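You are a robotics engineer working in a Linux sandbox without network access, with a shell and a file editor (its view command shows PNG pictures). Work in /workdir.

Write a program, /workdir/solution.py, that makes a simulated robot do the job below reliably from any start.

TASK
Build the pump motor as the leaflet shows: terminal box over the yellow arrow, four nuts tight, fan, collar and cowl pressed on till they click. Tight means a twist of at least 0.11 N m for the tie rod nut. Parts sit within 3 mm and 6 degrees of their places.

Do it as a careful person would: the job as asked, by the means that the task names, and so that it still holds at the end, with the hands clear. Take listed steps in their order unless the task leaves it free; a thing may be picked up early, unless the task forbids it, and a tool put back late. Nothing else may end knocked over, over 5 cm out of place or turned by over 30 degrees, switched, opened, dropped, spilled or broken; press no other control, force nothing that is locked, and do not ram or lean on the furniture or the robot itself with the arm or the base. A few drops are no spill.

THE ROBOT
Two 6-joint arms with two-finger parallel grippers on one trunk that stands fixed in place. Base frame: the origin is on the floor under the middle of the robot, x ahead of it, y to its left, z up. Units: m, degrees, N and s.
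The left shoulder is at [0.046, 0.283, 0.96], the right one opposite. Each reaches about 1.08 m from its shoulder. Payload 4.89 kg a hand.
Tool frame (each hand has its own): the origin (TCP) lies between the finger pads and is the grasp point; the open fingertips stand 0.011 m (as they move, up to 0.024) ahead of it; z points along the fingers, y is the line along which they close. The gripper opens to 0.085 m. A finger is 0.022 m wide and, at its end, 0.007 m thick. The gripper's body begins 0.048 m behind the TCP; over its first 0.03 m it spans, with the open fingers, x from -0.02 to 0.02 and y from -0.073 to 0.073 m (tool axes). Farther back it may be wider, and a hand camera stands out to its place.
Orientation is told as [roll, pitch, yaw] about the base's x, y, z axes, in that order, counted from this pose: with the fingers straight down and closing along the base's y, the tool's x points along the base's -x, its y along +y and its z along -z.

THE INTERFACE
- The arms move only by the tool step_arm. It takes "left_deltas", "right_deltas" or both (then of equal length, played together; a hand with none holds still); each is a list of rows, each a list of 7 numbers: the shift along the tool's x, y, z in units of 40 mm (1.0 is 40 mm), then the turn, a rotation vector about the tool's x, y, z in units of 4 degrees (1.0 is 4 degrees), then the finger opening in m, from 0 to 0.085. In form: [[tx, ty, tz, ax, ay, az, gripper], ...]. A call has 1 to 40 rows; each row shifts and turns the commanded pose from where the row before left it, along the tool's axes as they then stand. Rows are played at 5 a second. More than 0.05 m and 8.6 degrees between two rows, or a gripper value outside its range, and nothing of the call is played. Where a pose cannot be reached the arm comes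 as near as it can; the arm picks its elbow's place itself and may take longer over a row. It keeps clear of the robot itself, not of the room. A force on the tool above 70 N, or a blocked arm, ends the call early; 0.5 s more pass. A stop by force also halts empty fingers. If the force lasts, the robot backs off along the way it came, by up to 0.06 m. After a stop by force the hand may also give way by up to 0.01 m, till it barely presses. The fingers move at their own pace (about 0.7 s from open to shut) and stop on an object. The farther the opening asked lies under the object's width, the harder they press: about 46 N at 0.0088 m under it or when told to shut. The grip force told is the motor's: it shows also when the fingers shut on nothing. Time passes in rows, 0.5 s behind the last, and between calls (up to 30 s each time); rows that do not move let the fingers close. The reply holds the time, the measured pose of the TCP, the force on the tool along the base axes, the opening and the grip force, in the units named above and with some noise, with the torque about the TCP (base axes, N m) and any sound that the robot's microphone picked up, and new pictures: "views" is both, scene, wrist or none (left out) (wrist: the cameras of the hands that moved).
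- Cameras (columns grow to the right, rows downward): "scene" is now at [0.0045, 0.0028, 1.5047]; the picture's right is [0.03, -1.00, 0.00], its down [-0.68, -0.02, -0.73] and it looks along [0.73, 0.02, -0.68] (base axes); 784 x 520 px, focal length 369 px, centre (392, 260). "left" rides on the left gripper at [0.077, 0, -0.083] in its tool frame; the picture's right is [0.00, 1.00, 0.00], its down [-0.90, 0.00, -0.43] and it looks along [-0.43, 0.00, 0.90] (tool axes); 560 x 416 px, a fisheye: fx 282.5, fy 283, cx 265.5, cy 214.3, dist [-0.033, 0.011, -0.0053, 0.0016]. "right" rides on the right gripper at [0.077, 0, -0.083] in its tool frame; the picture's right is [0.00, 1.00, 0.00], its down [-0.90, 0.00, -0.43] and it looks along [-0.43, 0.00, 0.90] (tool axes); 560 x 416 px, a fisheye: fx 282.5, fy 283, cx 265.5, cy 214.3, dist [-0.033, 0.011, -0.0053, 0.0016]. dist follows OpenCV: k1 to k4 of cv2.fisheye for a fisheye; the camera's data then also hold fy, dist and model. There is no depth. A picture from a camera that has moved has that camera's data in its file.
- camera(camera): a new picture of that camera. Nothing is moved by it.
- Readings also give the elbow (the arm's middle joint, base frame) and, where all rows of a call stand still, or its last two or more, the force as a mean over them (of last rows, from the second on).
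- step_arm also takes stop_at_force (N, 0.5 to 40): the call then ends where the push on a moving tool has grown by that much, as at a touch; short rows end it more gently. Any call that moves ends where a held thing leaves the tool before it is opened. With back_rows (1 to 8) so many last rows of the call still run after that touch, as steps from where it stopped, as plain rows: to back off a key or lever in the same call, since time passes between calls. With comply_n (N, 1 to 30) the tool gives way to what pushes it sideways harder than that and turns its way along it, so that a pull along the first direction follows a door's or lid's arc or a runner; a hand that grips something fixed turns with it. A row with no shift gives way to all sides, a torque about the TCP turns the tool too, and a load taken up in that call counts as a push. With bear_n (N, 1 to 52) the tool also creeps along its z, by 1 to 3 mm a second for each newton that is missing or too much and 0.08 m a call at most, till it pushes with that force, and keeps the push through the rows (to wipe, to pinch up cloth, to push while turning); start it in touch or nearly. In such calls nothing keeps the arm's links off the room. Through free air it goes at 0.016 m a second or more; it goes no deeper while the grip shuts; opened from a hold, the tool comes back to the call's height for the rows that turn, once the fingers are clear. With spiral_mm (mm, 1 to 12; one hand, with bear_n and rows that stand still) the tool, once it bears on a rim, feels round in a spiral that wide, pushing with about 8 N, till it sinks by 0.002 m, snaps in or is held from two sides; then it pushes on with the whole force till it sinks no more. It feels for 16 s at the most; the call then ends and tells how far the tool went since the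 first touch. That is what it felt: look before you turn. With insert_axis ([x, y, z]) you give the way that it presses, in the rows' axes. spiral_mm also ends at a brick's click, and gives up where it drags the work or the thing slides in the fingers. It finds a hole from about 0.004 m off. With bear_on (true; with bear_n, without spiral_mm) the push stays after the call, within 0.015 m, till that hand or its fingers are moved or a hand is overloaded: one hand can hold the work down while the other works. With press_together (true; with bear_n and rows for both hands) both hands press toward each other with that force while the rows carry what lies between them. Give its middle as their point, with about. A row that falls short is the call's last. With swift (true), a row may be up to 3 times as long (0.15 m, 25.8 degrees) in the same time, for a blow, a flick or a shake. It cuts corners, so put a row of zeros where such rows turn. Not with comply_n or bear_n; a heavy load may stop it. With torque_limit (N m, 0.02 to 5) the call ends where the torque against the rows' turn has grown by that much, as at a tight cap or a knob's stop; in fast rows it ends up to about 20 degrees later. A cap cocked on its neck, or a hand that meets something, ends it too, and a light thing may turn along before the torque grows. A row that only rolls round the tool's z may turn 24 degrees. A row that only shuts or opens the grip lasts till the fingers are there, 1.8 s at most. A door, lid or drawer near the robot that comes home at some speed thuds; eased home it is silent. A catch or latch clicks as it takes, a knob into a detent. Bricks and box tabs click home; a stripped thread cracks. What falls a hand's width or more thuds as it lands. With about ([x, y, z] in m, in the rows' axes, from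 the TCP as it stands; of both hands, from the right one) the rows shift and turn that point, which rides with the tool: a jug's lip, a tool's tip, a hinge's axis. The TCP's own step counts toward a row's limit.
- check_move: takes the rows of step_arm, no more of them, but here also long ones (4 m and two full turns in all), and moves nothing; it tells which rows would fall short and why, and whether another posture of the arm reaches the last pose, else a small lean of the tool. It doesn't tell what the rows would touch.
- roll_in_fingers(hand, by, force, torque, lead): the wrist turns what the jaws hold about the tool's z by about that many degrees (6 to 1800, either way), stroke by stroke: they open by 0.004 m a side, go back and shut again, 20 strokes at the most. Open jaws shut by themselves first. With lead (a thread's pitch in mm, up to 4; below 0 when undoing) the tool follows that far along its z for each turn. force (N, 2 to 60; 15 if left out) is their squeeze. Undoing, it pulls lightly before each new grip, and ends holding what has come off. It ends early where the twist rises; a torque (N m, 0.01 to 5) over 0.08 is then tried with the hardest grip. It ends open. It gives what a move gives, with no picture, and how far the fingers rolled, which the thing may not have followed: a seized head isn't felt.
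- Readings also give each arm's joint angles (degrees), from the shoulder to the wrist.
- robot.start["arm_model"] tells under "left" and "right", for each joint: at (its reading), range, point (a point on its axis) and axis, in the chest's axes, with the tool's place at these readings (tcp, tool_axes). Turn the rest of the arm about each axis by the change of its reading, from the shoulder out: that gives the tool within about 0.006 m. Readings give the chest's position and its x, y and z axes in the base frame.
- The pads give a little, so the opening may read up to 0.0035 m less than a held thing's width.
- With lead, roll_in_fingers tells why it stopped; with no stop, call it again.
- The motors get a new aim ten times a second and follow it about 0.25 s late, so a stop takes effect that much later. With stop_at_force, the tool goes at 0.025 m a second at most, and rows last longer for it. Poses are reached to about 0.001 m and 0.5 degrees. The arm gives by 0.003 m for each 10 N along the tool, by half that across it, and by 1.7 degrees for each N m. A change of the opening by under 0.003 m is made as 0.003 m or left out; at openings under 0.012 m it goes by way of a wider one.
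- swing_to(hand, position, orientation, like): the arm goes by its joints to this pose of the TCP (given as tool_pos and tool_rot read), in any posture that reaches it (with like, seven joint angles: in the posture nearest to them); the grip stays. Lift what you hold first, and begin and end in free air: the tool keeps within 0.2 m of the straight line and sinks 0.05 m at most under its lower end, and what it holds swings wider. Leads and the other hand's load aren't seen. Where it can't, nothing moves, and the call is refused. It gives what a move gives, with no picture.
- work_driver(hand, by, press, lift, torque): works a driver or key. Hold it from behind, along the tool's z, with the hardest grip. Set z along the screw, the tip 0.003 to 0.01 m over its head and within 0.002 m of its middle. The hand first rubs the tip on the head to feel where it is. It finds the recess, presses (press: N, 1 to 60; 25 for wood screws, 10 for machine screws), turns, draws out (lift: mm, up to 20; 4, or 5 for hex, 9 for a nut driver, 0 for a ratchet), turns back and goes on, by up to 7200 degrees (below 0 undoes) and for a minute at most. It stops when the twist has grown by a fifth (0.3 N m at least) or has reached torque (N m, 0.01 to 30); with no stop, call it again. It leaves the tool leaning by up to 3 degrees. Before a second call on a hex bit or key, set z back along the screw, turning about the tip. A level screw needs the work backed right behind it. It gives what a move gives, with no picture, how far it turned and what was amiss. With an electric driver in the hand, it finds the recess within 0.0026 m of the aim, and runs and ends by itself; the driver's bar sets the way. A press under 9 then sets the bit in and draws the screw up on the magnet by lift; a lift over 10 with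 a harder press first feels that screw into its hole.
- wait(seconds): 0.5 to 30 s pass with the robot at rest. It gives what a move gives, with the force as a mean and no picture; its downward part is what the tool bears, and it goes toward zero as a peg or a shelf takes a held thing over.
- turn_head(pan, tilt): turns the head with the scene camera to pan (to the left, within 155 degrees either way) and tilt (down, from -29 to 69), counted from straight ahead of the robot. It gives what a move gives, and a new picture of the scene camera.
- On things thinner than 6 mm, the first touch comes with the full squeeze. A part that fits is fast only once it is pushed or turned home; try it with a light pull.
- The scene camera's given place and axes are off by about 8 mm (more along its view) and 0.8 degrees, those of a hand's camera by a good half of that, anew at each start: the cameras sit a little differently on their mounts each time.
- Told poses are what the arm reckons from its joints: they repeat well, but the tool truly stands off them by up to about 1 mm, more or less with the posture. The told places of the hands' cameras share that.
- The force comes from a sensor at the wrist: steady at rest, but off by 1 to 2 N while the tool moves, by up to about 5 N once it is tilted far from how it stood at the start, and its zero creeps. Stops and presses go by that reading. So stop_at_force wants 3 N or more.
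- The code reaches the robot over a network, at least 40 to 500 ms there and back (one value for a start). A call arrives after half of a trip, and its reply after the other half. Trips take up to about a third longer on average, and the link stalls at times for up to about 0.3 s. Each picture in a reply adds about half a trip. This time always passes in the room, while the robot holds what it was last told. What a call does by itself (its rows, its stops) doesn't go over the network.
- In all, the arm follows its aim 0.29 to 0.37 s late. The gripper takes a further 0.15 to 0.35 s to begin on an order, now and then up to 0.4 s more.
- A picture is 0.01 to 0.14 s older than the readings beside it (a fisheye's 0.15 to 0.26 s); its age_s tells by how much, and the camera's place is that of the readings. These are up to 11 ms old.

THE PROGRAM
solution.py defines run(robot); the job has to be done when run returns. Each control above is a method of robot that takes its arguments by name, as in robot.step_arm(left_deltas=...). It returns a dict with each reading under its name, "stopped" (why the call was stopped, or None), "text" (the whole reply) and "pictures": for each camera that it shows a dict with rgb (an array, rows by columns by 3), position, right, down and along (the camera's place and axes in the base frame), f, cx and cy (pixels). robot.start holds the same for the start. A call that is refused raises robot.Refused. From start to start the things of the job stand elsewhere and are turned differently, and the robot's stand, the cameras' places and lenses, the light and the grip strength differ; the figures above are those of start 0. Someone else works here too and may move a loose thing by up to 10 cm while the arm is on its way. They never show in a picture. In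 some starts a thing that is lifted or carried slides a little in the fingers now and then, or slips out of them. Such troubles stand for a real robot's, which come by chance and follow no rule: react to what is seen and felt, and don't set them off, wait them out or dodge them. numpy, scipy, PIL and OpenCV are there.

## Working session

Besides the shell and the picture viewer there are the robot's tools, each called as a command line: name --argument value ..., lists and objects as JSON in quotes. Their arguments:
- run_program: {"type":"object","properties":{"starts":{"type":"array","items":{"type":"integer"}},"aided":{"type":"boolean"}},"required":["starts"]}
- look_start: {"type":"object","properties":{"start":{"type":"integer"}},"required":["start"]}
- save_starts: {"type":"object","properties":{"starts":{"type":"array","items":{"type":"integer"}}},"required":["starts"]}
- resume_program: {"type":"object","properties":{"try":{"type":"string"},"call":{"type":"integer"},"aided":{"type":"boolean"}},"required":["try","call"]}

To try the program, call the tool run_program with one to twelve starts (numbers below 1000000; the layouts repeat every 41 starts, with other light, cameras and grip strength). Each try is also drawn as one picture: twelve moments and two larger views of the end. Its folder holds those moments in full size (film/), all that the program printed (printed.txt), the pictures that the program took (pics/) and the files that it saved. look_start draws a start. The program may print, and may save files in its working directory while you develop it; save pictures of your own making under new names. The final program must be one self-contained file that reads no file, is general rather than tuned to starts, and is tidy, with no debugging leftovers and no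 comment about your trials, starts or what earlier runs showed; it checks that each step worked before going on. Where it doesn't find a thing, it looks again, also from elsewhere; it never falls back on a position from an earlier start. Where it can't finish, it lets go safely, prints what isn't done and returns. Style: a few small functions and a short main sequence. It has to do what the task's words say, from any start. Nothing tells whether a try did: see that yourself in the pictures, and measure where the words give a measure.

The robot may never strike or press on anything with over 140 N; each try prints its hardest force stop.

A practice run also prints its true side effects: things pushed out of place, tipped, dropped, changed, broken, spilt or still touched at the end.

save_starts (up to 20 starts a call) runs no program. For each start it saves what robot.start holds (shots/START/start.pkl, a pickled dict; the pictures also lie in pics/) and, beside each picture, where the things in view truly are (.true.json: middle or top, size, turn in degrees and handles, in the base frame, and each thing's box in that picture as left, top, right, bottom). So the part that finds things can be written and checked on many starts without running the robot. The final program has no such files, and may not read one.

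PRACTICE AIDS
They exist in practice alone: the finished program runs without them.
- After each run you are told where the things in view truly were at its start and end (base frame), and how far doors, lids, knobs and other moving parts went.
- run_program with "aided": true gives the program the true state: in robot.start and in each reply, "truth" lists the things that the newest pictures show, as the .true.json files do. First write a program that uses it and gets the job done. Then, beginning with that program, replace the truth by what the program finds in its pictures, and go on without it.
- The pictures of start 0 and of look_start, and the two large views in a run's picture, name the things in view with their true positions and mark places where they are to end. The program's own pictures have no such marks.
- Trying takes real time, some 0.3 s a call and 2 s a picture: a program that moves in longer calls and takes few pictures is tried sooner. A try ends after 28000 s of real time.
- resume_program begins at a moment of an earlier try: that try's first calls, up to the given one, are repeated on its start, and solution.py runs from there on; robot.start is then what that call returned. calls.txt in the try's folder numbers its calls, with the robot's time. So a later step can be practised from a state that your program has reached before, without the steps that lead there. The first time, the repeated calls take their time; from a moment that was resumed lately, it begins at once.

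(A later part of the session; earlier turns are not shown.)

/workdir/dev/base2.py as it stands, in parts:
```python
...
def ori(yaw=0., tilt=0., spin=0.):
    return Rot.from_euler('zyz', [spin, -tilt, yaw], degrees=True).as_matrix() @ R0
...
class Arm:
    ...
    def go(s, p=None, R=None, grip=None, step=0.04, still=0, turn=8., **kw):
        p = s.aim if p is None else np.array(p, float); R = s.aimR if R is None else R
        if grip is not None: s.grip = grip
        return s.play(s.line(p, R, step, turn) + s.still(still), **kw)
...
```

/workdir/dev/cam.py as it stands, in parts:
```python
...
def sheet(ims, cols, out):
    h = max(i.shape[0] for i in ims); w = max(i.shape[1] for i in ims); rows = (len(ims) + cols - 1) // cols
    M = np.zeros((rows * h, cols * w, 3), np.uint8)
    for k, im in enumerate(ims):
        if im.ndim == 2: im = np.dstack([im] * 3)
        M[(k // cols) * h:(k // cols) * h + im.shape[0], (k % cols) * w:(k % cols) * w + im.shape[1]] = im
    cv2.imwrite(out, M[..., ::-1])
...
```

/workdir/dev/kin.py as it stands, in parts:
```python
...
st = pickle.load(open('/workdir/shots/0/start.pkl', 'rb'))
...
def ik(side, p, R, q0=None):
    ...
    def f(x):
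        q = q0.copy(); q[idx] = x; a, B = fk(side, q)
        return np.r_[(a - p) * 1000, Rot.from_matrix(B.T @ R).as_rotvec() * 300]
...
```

View /workdir/start0/pics/000_scene.png

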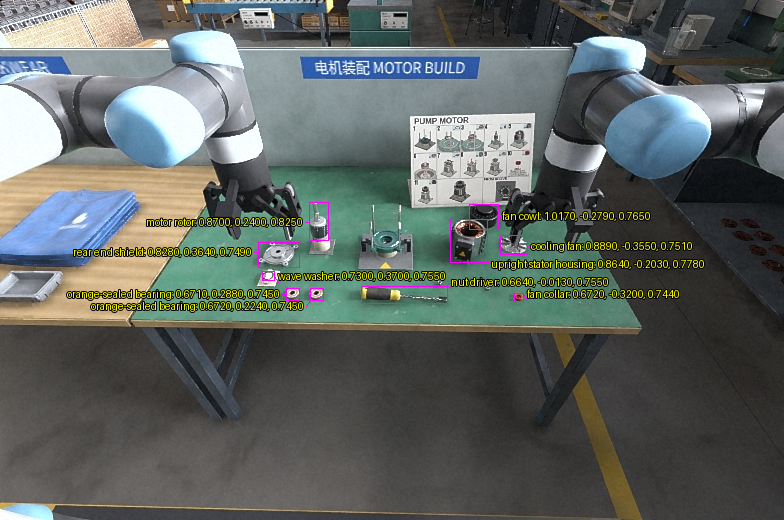

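```bash
cd /workdir; ls shots/3 shots/3/pics; python -c "
import json
for t in json.load(open('shots/3/pics/000_scene.true.json')) if isinstance(json.load(open('shots/3/pics/000_scene.true.json')),list) else json.load(open('shots/3/pics/000_scene.true.json')).items(): print(t)
" | cut -c1-1500; ls runs/005_start0 runs/015_start1; cat runs/026_start0/printed.txt | tail -30
```

```text
shots/3:
pics
start.pkl

shots/3/pics:
000_left.json
000_left.png
000_left.true.json
000_right.json
000_right.png
000_right.true.json
000_scene.json
000_scene.png
000_scene.true.json
('time_s', 0.0)
('things', [{'name': 'wave washer', 'centre': [0.73, 0.37, 0.755], 'size': [0.034, 0.034, 0.002], 'yaw': -90.0, 'tilt': 0, 'foot_top_z': [0.754, 0.756]}, {'name': 'orange-sealed bearing', 'centre': [0.781, 0.16, 0.745], 'size': [0.035, 0.035, 0.011], 'yaw': -58.0, 'tilt': 0, 'foot_top_z': [0.74, 0.751], 'box': [345, 261, 356, 270]}, {'name': 'orange-sealed bearing', 'centre': [0.648, 0.227, 0.745], 'size': [0.035, 0.035, 0.011], 'yaw': -55.0, 'tilt': 0, 'foot_top_z': [0.74, 0.751], 'box': [317, 289, 329, 300]}, {'name': 'motor rotor', 'centre': [0.87, 0.24, 0.825], 'size': [0.051, 0.051, 0.16], 'yaw': -90.0, 'tilt': 0, 'foot_top_z': [0.745, 0.905], 'box': [320, 209, 337, 242]}, {'name': 'upright stator housing', 'centre': [0.859, -0.109, 0.778], 'size': [0.104, 0.128, 0.076], 'yaw': -78.0, 'tilt': 0, 'foot_top_z': [0.74, 0.816], 'box': [414, 226, 446, 263]}, {'name': 'rear end shield', 'centre': [0.913, 0.416, 0.749], 'size': [0.094, 0.094, 0.019], 'yaw': -56.0, 'tilt': 0, 'foot_top_z': [0.74, 0.759], 'box': [268, 227, 301, 250]}, {'name': 'cooling fan', 'centre': [0.839, -0.241, 0.751], 'size': [0.078, 0.078, 0.022], 'yaw': -112.0, 'tilt': 0, 'foot_top_z': [0.74, 0.762], 'box': [457, 249, 480,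 265]}, {'name': 'fan collar', 'centre': [0.783, -0.333, 0.744], 'size': [0.022, 0.022, 0.008], 'yaw': -77.0, 'tilt': 0, 'foot_top_z': [0.74, 0.748], 'box': [495, 266, 503, 272]}, {'name': 'fan cowl', 'centre': [1.007, -0.291, 0.765], 'size': [0.092, 0.092, 0.05], 'yaw': -105.0, 'tilt':
runs/005_start0:
calls.txt
film
film.png
log1.pkl
pics
printed.txt
solution.py

runs/015_start1:
calls.txt
film
film.png
pics
printed.txt
solution.py
nut [617.9, -280.1, 769.2] err [-0.1, -0.0, 0.1] [-0.2, -33.0, 22.9] w 0.0101 45.8 F [-1.17, -0.53, 0.48] T [-0.01, -0.12, 0.0] t 815.2 
above [811.7, 73.5, 917.9] err [0.0, -0.1, -0.1] [0.0, -32.8, 96.3] w 0.0101 46.1 F [-0.7, -2.2, -0.2] T [0.23, -0.06, -0.05] t 824.2 
  STOP stopped in row 10 (right hand): the force on the tool changed by as much as was asked; the commanded pose now lies on the row's line, as far along as the tool got
down [811.0, 73.9, 911.3] err [0.0, -0.1, 0.0] [0.0, -33.0, 95.9] w 0.0101 46.2 F [-0.72, -1.74, -0.14] T [0.09, -0.04, 0.01] t 828.5 
[('rear end', 0.873, -90.0, 0), ('tie rod ', 0.881, 96.0, 0), ('tie rod ', 0.881, 156.0, 0), ('tie rod ', 0.881, 156.0, 0), ('tie rod ', 0.886, -24.0, 0)]
  back [812.3, 72.8, 910.3] err [0.4, -0.5, 0.0] [0.2, -32.9, 95.6] w 0.016 0.1 F [0.1, -1.4, -0.3] T [0.14, 0.03, 0.02] t 833.0 
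[('rear end', 0.873, -90.0, 0), ('tie rod ', 0.881, 96.0, 0), ('tie rod ', 0.881, 156.0, 0), ('tie rod ', 0.881, 156.0, 0), ('tie rod ', 0.886, -144.0, 0)]
  back [811.6, 72.6, 909.3] err [-0.0, -0.6, -0.2] [0.1, -33.0, 95.9] w 0.016 0.0 F [-1.2, -1.4, 0.0] T [0.12, -0.12, -0.09] t 843.3 
[('rear end', 0.873, -90.0, 0), ('tie rod ', 0.881, 96.0, 0), ('tie rod ', 0.881, 156.0, 0), ('tie rod ', 0.881, 156.0, 0), ('tie rod ', 0.885, -23.0, 0)]
  back [812.0, 73.4, 907.5] err [0.2, -0.1, -0.1] [-0.4, -33.2, 96.3] w 0.016 0.1 F [-1.1, -1.0, -0.3] T [0.1, -0.1, -0.07] t 872.8 
[('rear end', 0.873, -90.0, 0), ('tie rod ', 0.881, 96.0, 0), ('tie rod ', 0.881, 156.0, 0), ('tie rod ', 0.881, 156.0, 0), ('tie rod ', 0.883, -23.0, 0)]
  back [812.1, 72.9, 904.6] err [0.3, -0.4, -0.2] [0.0, -33.0, 95.9] w 0.016 0.0 F [-0.4, -1.5, 1.2] T [0.04, -0.04, -0.02] t 911.5 
[('rear end', 0.873, -91.0, 0), ('tie rod ', 0.881, 96.0, 0), ('tie rod ', 0.881, 156.0, 0), ('tie rod ', 0.881, 156.0, 0), ('tie rod ', 0.881, 96.0, 0)]
(1, 1) tare -0.04 0.04 0.0101 88:0.01/10.1 80:0.02/10.1 72:0.02/10.1 64:-0.04/10.1 56:0.02/10.1 48:0.01/10.1 40:0.07/10.1 32:0.02/10.1 24:0.06/10.1 16:0.07/10.1 8:0.07/10.1 0:0.08/10.1 -8:0.09/10.1 -16:0.11/10.1 -24:0.09/10.1 | 88:0.02/10.1 80:0.03/10.1 72:-0.03/10.1 64:0.08/10.1 56:0.07/10.1 48:0.11/10.1 40:0.13/10.1 32:0.29/10.4 24:0.30/10.4 16:0.35/10.9
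[('rear end', 0.874, -90.0, 0), ('tie rod ', 0.88, -95.0, 0), ('tie rod ', 0.881, 156.0, 0), ('tie rod ', 0.881, 156.0, 0), ('tie rod ', 0.881, 96.0, 0)]
(-1, -1) tare -0.06 -0.03 0.0101 88:-0.06/10.1 80:0.03/10.1 72:0.05/10.1 64:-0.05/10.1 56:0.04/10.1 48:0.04/10.1 40:0.04/10.1 32:0.03/10.1 24:0.06/10.1 16:0.07/10.1 8:0.16/10.1 0:0.17/10.1 -8:0.19/10.1 -16:0.17/10.1 -24:0.20/10.1 | 88:0.06/10.1 80:0.19/10.1 72:0.28/10.4 64:0.38/10.4 56:0.26/10.9
[('rear end', 0.873, -91.0, 0), ('tie rod ', 0.881, 12.0, 0), ('tie rod ', 0.881, 156.0, 0), ('tie rod ', 0.881, 96.0, 0)]
(1, -1) tare -0.03 -0.03 0.0101 88:-0.07/10.1 80:0.00/10.1 72:0.04/10.1 64:0.05/10.1 56:0.02/10.1 48:0.01/10.1 40:0.03/10.1 32:-0.02/10.1 24:0.05/10.1 16:0.00/10.1 8:0.09/10.1 0:0.09/10.1 -8:0.06/10.1 -16:0.11/10.1 -24:0.26/10.1 | 88:0.18/10.4 80:0.30/10.4 72:0.26/10.9
[('rear end', 0.873, -91.0, 0), ('tie rod ', 0.881, -95.0, 0), ('tie rod ', 0.881, 12.0, 0), ('tie rod ', 0.881, 27.0, 0), ('tie rod ', 0.881, 96.0, 0)]
(-1, 1) tare 0.01 -0.08 0.0101 88:-0.06/10.1 80:-0.02/10.1 72:0.01/10.1 64:0.00/10.1 56:-0.01/10.1 48:0.02/10.1 40:0.07/10.1 32:-0.02/10.1 24:0.10/10.1 16:0.10/10.1 8:0.06/10.1 0:0.06/10.1 -8:0.08/10.1 -16:0.14/10.1 -24:0.27/10.1 | 88:0.15/10.4 80:0.24/10.4 72:0.22/10.9
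[('rear end', 0.873, -91.0, 0), ('tie rod ', 0.881, 12.0, 0), ('tie rod ', 0.881, 27.0, 0), ('tie rod ', 0.881, -33.0, 0)]
(1, 1) tare -0.1 -0.01 0.0101 76:0.33/10.9
[('rear end', 0.873, -91.0, 0), ('tie rod ', 0.881, -95.0, 0), ('tie rod ', 0.881, 12.0, 0), ('tie rod ', 0.881, 27.0, 0), ('tie rod ', 0.881, -33.0, 0)]
(-1, -1) tare 0.0 -0.09 0.0109 56:0.28/11.2
[('rear end', 0.873, -91.0, 0), ('tie rod ', 0.881, 12.0, 0), ('tie rod ', 0.881, 27.0, 0), ('tie rod ', 0.881, -33.0, 0)]
(1, -1) tare -0.05 -0.02 0.0104 72:0.31/10.9
[('rear end', 0.873, -91.0, 0), ('tie rod ', 0.881, -95.0, 0), ('tie rod ', 0.881, 12.0, 0), ('tie rod ', 0.881, 24.0, 0), ('tie rod ', 0.881, -33.0, 0)]
(-1, 1) tare -0.05 -0.09 0.0104 72:0.24/10.9
[('rear end', 0.873, -91.0, 0), ('tie rod ', 0.881, 12.0, 0), ('tie rod ', 0.881, 24.0, 0), ('tie rod ', 0.881, -36.0, 0)]
```

```bash
cd /workdir; for d in runs/015_start*; do echo $d $(stat -c %y $d/solution.py | cut -c12-19) $(stat -c %y $d/printed.txt | cut -c12-19) $(tail -1 $d/calls.txt | cut -c1-60); done; df -h /workdir | tail -1; grep -v '^import\|^from' runs/005_start0/solution.py | sed -n '/def run/,$p' | head -60
```

```text
runs/015_start1 23:55:59 23:56:02 2 5.0 s wait
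runs/015_start10 23:56:27 23:56:30 2 5.2 s wait
runs/015_start11 23:56:26 23:56:30 2 5.4 s wait
runs/015_start12 23:55:58 23:56:01 2 4.9 s wait
runs/015_start2 23:56:27 23:56:31 2 5.1 s wait
runs/015_start3 23:55:58 23:56:01 2 5.0 s wait
runs/015_start4 23:55:57 23:56:01 2 5.0 s wait
runs/015_start5 23:56:12 23:56:15 2 5.2 s wait
runs/015_start6 23:56:13 23:56:16 2 4.7 s wait
runs/015_start7 23:56:28 23:56:31 2 4.9 s wait
runs/015_start8 23:56:13 23:56:16 2 4.7 s wait
runs/015_start9 23:56:12 23:56:15 2 4.7 s wait
/dev/vda        252G  1.9G   80G   3% /
def run(robot):
    L, Rr = Arm(robot, 'left'), Arm(robot, 'right')
    log = []
    def view(A, name, target, dist, yaw, tilt, off=8, safe=0.98):
        # the camera looks at target from dist, 'tilt' degrees off the vertical
        R = ori(yaw, -(tilt + off - 25.5))
        t = np.radians(tilt); y = np.radians(yaw)
        d = np.array([np.sin(t) * np.cos(y), np.sin(t) * np.sin(y), -np.cos(t)])
        p = np.array(target) - d * dist - R @ np.array([0.077, 0, -0.083])
        if safe:
            A.go([A.p[0], A.p[1], max(A.p[2], safe)])
            A.go([p[0], p[1], max(p[2], safe)], R)
        r = A.go(p, R, still=3)
        pic = A.look()
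        print(len(log), name, A.side, np.round(p, 3), np.round(A.p - p, 4), r[A.side+'_tool_rot'], r['time_s'])
        log.append(dict(name=name, side=A.side, p=A.p, R=A.R, pic=pic))
    J = [0.855, 0.05, 0.79]
    view(L, 'jig', J, 0.25, 0, 0)
    view(L, 'jig', J, 0.21, 0, 25)
    view(L, 'jig', J, 0.22, -80, 10)
    view(L, 'jig', J, 0.21, 0, 55)
    view(L, 'rotor', [0.87, 0.24, 0.89], 0.14, 0, 10)
    view(L, 'rotor', [0.87, 0.24, 0.85], 0.16, 0, 65)
    view(L, 'rotor', [0.87, 0.24, 0.85], 0.16, -70, 65)
    view(L, 'shield', [0.828, 0.364, 0.75], 0.14, 0, 5)
    view(L, 'shield', [0.828, 0.364, 0.75], 0.13, 0, 50)
    view(L, 'washer', [0.73, 0.37, 0.755], 0.12, 0, 5)
    view(L, 'washer', [0.73, 0.37, 0.755], 0.11, 0, 50)
    view(L, 'washer', [0.73, 0.37, 0.755], 0.11, -80, 50)
    view(L, 'bearing', [0.672, 0.224, 0.745], 0.12, 0, 15)
    view(L, 'driver', [0.664, -0.01, 0.745], 0.18, 0, 15)
    L.go([L.p[0], L.p[1], 1.0]); L.go([0.6, 0.35, 1.05], ori())
    S = [0.864, -0.203, 0.79]
    view(Rr, 'stator', S, 0.17, 0, 0)
    view(Rr, 'stator', S, 0.17, 0, 35)
    view(Rr, 'stator', S, 0.17, -19, 65)
    view(Rr, 'stator', S, 0.17, 70, 55)
    view(Rr, 'fan', [0.889, -0.355, 0.75], 0.14, 0, 0)
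    view(Rr, 'fan', [0.889, -0.355, 0.75], 0.12, 0, 45)
    view(Rr, 'cowl', [1.017, -0.279, 0.78], 0.15, 0, 5)
    view(Rr, 'cowl', [1.017, -0.279, 0.77], 0.15, 50, 55)
    view(Rr, 'collar', [0.672, -0.32, 0.744], 0.11, 0, 20)
    view(Rr, 'nuts', [0.70, -0.17, 0.744], 0.11, 0, 20)
    view(Rr, 'jig', J, 0.25, 0, 0)
    view(Rr, 'jig', J, 0.22, 80, 25)
    pickle.dump(log, open('log1.pkl', 'wb'))
```

```bash
cd /workdir; python - <<'E'
import cv2,numpy as np,sys
sys.path.insert(0,'dev')
from cam import *
ims=[cv2.imread(f'shots/{s}/pics/000_right.png')[::-1,::-1,::-1] for s in range(0,24,2)]
sheet([cv2.resize(i,None,fx=.7,fy=.7,interpolation=cv2.INTER_AREA) for i in ims],4,'/tmp/m.png')
E
```

```text
(no output)
```

View /tmp/m.png

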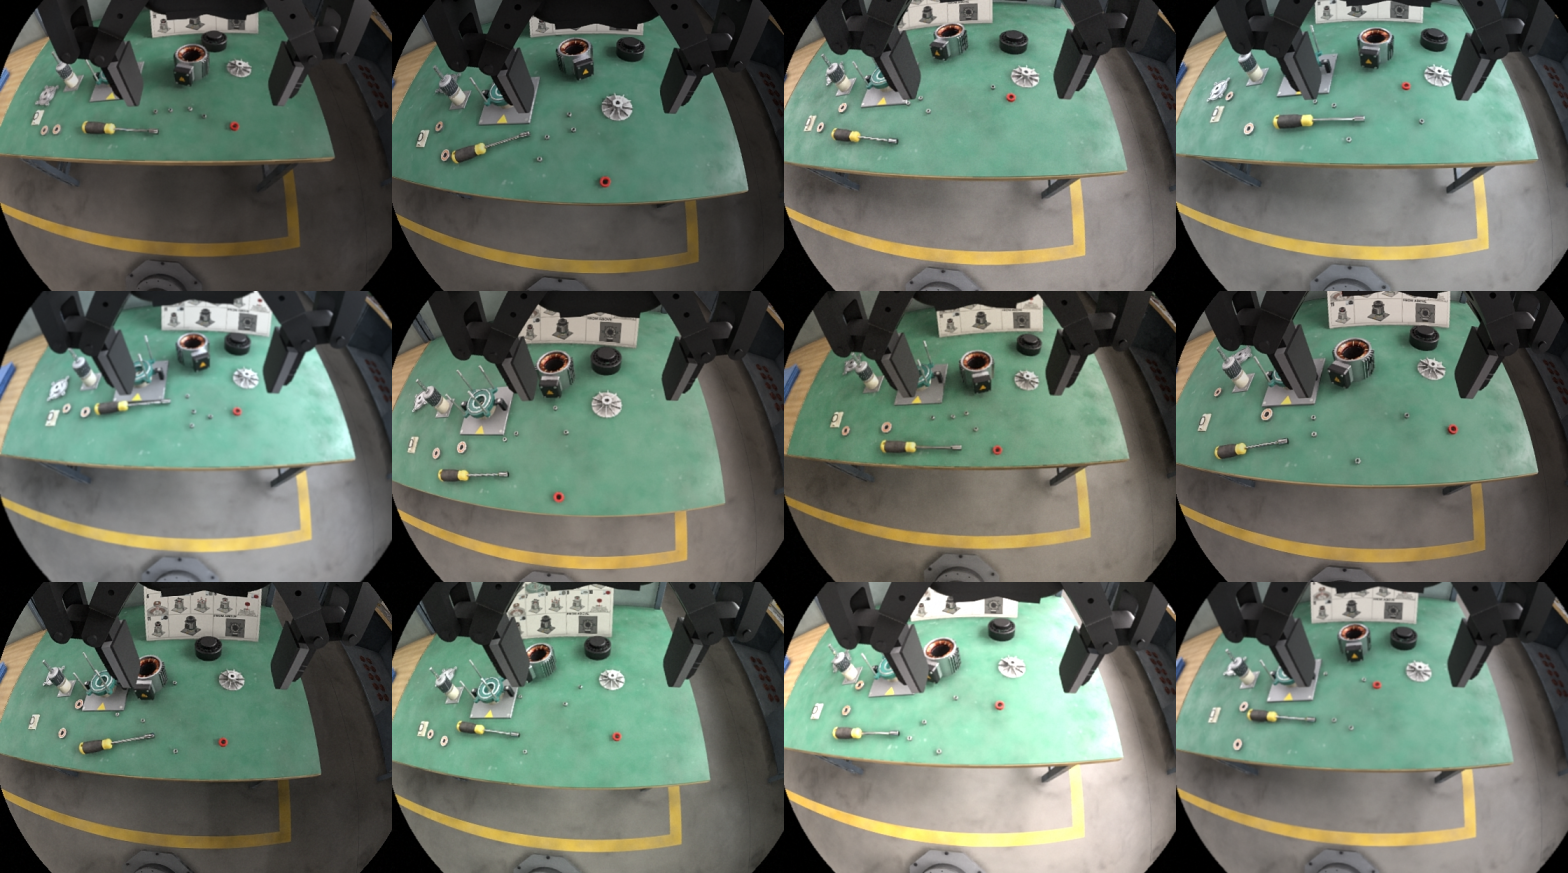

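```bash
cd /workdir; cat > /tmp/t.py <<'E'
import sys; sys.path.insert(0,'dev')
import kin
from base2 import *
J=np.array([0.85,0.04,0.79]); CAM=np.array([0.077,0,-0.083])
for side,s in (('left',-1),('right',1)):
    print(side)
    for tilt in (-10,0,10,20,30):
        out=[]
        for yaw in (-90,-60,-30,0,30,60,90,120,150):
            R=ori(yaw*s,tilt); p=J-R[:,2]*0.14
            q,e=kin.ik(side,p,R); out.append('%d:%.0f(%.0f,%.0f)'%(yaw*s,e,q[3],q[6]))
        print(tilt,' '.join(out))
    for c in [(0.6,.12),(0.6,.33),(0.78,.12),(0.78,.33),(0.82,.33)]:
        out=[]
        for tilt in (0,10,20):
            R=ori(0,tilt); p=np.array([c[0],-s*c[1],1.05])-R@CAM
            q,e=kin.ik(side,p,R); out.append('%d:%.0f(%.0f)'%(tilt,e,q[3]))
        print(c,out)
print(kin.st['arm_model']['left'])
E
python /tmp/t.py
```

```text
left
-10 90:0(40,103) 60:0(22,72) 30:14(2,43) 0:31(2,15) -30:35(2,-13) -60:26(2,-40) -90:6(2,-69) -120:0(29,-99) -150:0(44,-130)
0 90:0(27,107) 60:0(27,77) 30:0(27,47) 0:0(27,17) -30:0(27,-13) -60:0(27,-43) -90:0(27,-73) -120:0(27,-103) -150:0(27,-133)
10 90:6(2,111) 60:0(29,81) 30:0(44,50) 0:0(53,18) -30:0(55,-14) -60:0(51,-46) -90:0(40,-77) -120:0(22,-108) -150:14(2,-137)
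20 90:30(2,115) 60:0(30,85) 30:0(56,52) 0:0(69,19) -30:0(73,-15) -60:0(66,-48) -90:0(50,-81) -120:0(12,-112) -150:45(2,-140)
30 90:54(2,118) 60:0(30,89) 30:0(65,54) 0:0(82,19) -30:0(86,-15) -60:0(78,-49) -90:0(57,-85) -120:6(2,-118) -150:76(2,-143)
(0.6, 0.12) ['0:0(80)', '10:0(86)', '20:0(91)']
(0.6, 0.33) ['0:0(92)', '10:0(98)', '20:0(103)']
(0.78, 0.12) ['0:0(34)', '10:0(45)', '20:0(54)']
(0.78, 0.33) ['0:0(52)', '10:0(60)', '20:0(68)']
(0.82, 0.33) ['0:0(38)', '10:0(49)', '20:0(58)']
right
-10 -90:0(25,108) -60:12(2,78) -30:38(2,48) 0:56(2,20) 30:63(2,-8) 60:56(2,-37) 90:37(2,-65) 120:12(2,-94) 150:0(25,-125)
0 -90:11(2,112) -60:11(2,82) -30:11(2,52) 0:11(2,22) 30:11(2,-8) 60:11(2,-38) 90:11(2,-68) 120:11(2,-98) 150:11(2,-128)
10 -90:37(2,115) -60:12(2,86) -30:0(25,55) 0:0(38,23) 30:0(42,-9) 60:0(38,-41) 90:0(25,-72) 120:12(2,-102) 150:38(2,-132)
20 -90:64(2,117) -60:14(2,89) -30:0(40,57) 0:0(58,24) 30:0(63,-9) 60:0(58,-42) 90:0(40,-76) 120:15(2,-107) 150:65(2,-135)
30 -90:90(2,120) -60:18(2,93) -30:0(50,59) 0:0(71,24) 30:0(78,-9) 60:0(72,-43) 90:0(50,-79) 120:20(2,-112) 150:93(2,-137)
(0.6, 0.12) ['0:0(80)', '10:0(86)', '20:0(91)']
(0.6, 0.33) ['0:0(92)', '10:0(98)', '20:0(103)']
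(0.78, 0.12) ['0:0(34)', '10:0(45)', '20:0(54)']
(0.78, 0.33) ['0:0(52)', '10:0(60)', '20:0(68)']
(0.82, 0.33) ['0:0(38)', '10:0(49)', '20:0(58)']
{'at': [5.94, -3.44, 0.0, 100.56, 97.15, 90.01, 5.93], 'range': [[-170.0, 170.0], [-95.0, 112.0], [0.0, 0.0], [2.0, 164.0], [-66.0, 273.0], [-170.0, 170.0], [-175.0, 175.0]], 'point': [[0.06, 0.42, 0.0], [0.0457, 0.2827, 0.0], [0.0457, 0.2827, 0.0], [0.0339, 0.4157, 0.4242], [0.4208, 0.3754, 0.3756], [0.4077, 0.2491, 0.3756], [0.5072, 0.2388, 0.2757]], 'axis': [[0.0, 0.0, -1.0], [0.1035, 0.9946, 0.0], [0.0, 0.0, 0.0], [0.1035, 0.9946, 0.0], [-0.1035, -0.9946, 0.0], [0.9946, -0.1035, 0.0005], [-0.0005, -0.0001, 1.0]], 'slides': [False, False, False, False, False, False, False], 'tcp': [0.5073, 0.2388, 0.1336], 'tool_axes': [[-1.0, 0.0002, -0.0005], [0.0002, 1.0, 0.0001], [0.0005, 0.0001, -1.0]]}
```

```bash
cd /workdir; cat dev/base2.py > solution.py; cat >> solution.py <<'E'
CAM = np.array([0.077, 0, -0.083])
def run(robot):
    L, Rr = Arm(robot, 'left'), Arm(robot, 'right')
    log = []; seen = {}
    def shot(A, tag, p, R):
        A.go(p, R, still=2, step=0.048, turn=8.4)
        r = robot.camera(camera=A.side); pic = r['pictures'][A.side]
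        log.append(dict(tag=tag, side=A.side, p=A.p, R=A.R, pic=pic, truth=r.get('truth'), w=A.w))
        for t in r.get('truth') or []:
            if t['name'] in ('tie rod nut', 'orange-sealed bearing'):
                if not any(np.linalg.norm(np.array(t['centre']) - o['centre']) < 0.005 for o in seen.get(t['name'], [])): seen.setdefault(t['name'], []).append(t)
            else: seen[t['name']] = [t]
    def part(A, name, k, tilt, far=0.12, near=0.035):
        if len(seen.get(name, [])) <= k: print('missing', name); return
        t = seen[name][k]; top = np.array([*t['centre'][:2], t['foot_top_z'][1]]); R = ori(0, tilt)
        p = top - R[:, 2] * far
        z = max(p[2], 0.97); A.go([*A.aim[:2], z]); A.go([*p[:2], z], R)
        if far: shot(A, 'far ' + name, p, R)
        now = [o for o in log[-1]['truth'] if o['name'] == name and np.linalg.norm(np.array(o['centre']) - t['centre']) < 0.004]
        if not now: print('moved', name); return
        shot(A, 'near ' + name, top - R[:, 2] * (near + 0.011), R)
        A.go(p, R)
    J = np.array([0.85, 0.04, 0.79])
    for A, s in ((L, 1), (Rr, -1)):
        for c in [(0.6, .33), (0.8, .33), (0.8, .12), (0.6, .12)]:
            R = ori(0, 10); shot(A, 'survey', np.array([c[0], s * c[1], 1.05]) - R @ CAM, R)
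        for yaw, tilt in ([(55, 10), (0, 30), (0, 0), (-40, 15), (-80, 10), (-80, 30)] if s > 0 else [(-30, 15), (0, 30), (0, 10), (45, 15), (85, 15), (85, 30)]):
            R = ori(yaw, tilt); shot(A, 'cal', J - R[:, 2] * 0.145, R)
        if s > 0:
            part(A, 'motor rotor', 0, 10, 0.08); part(A, 'rear end shield', 0, 15); part(A, 'wave washer', 0, 0); part(A, 'orange-sealed bearing', 0, 0)
        else:
            part(A, 'upright stator housing', 0, 18); part(A, 'fan cowl', 0, 30); part(A, 'cooling fan', 0, 20); part(A, 'fan collar', 0, 10)
            for k in range(2): part(A, 'tie rod nut', k, 0 if k else 15)
        A.go([*A.aim[:2], 1.0]); A.go([0.55, s * 0.35, 1.05], ori())
    pickle.dump(log, open('log.pkl', 'wb'))
    print({k: len(v) for k, v in seen.items()})
E
```

```text
(no output)
```

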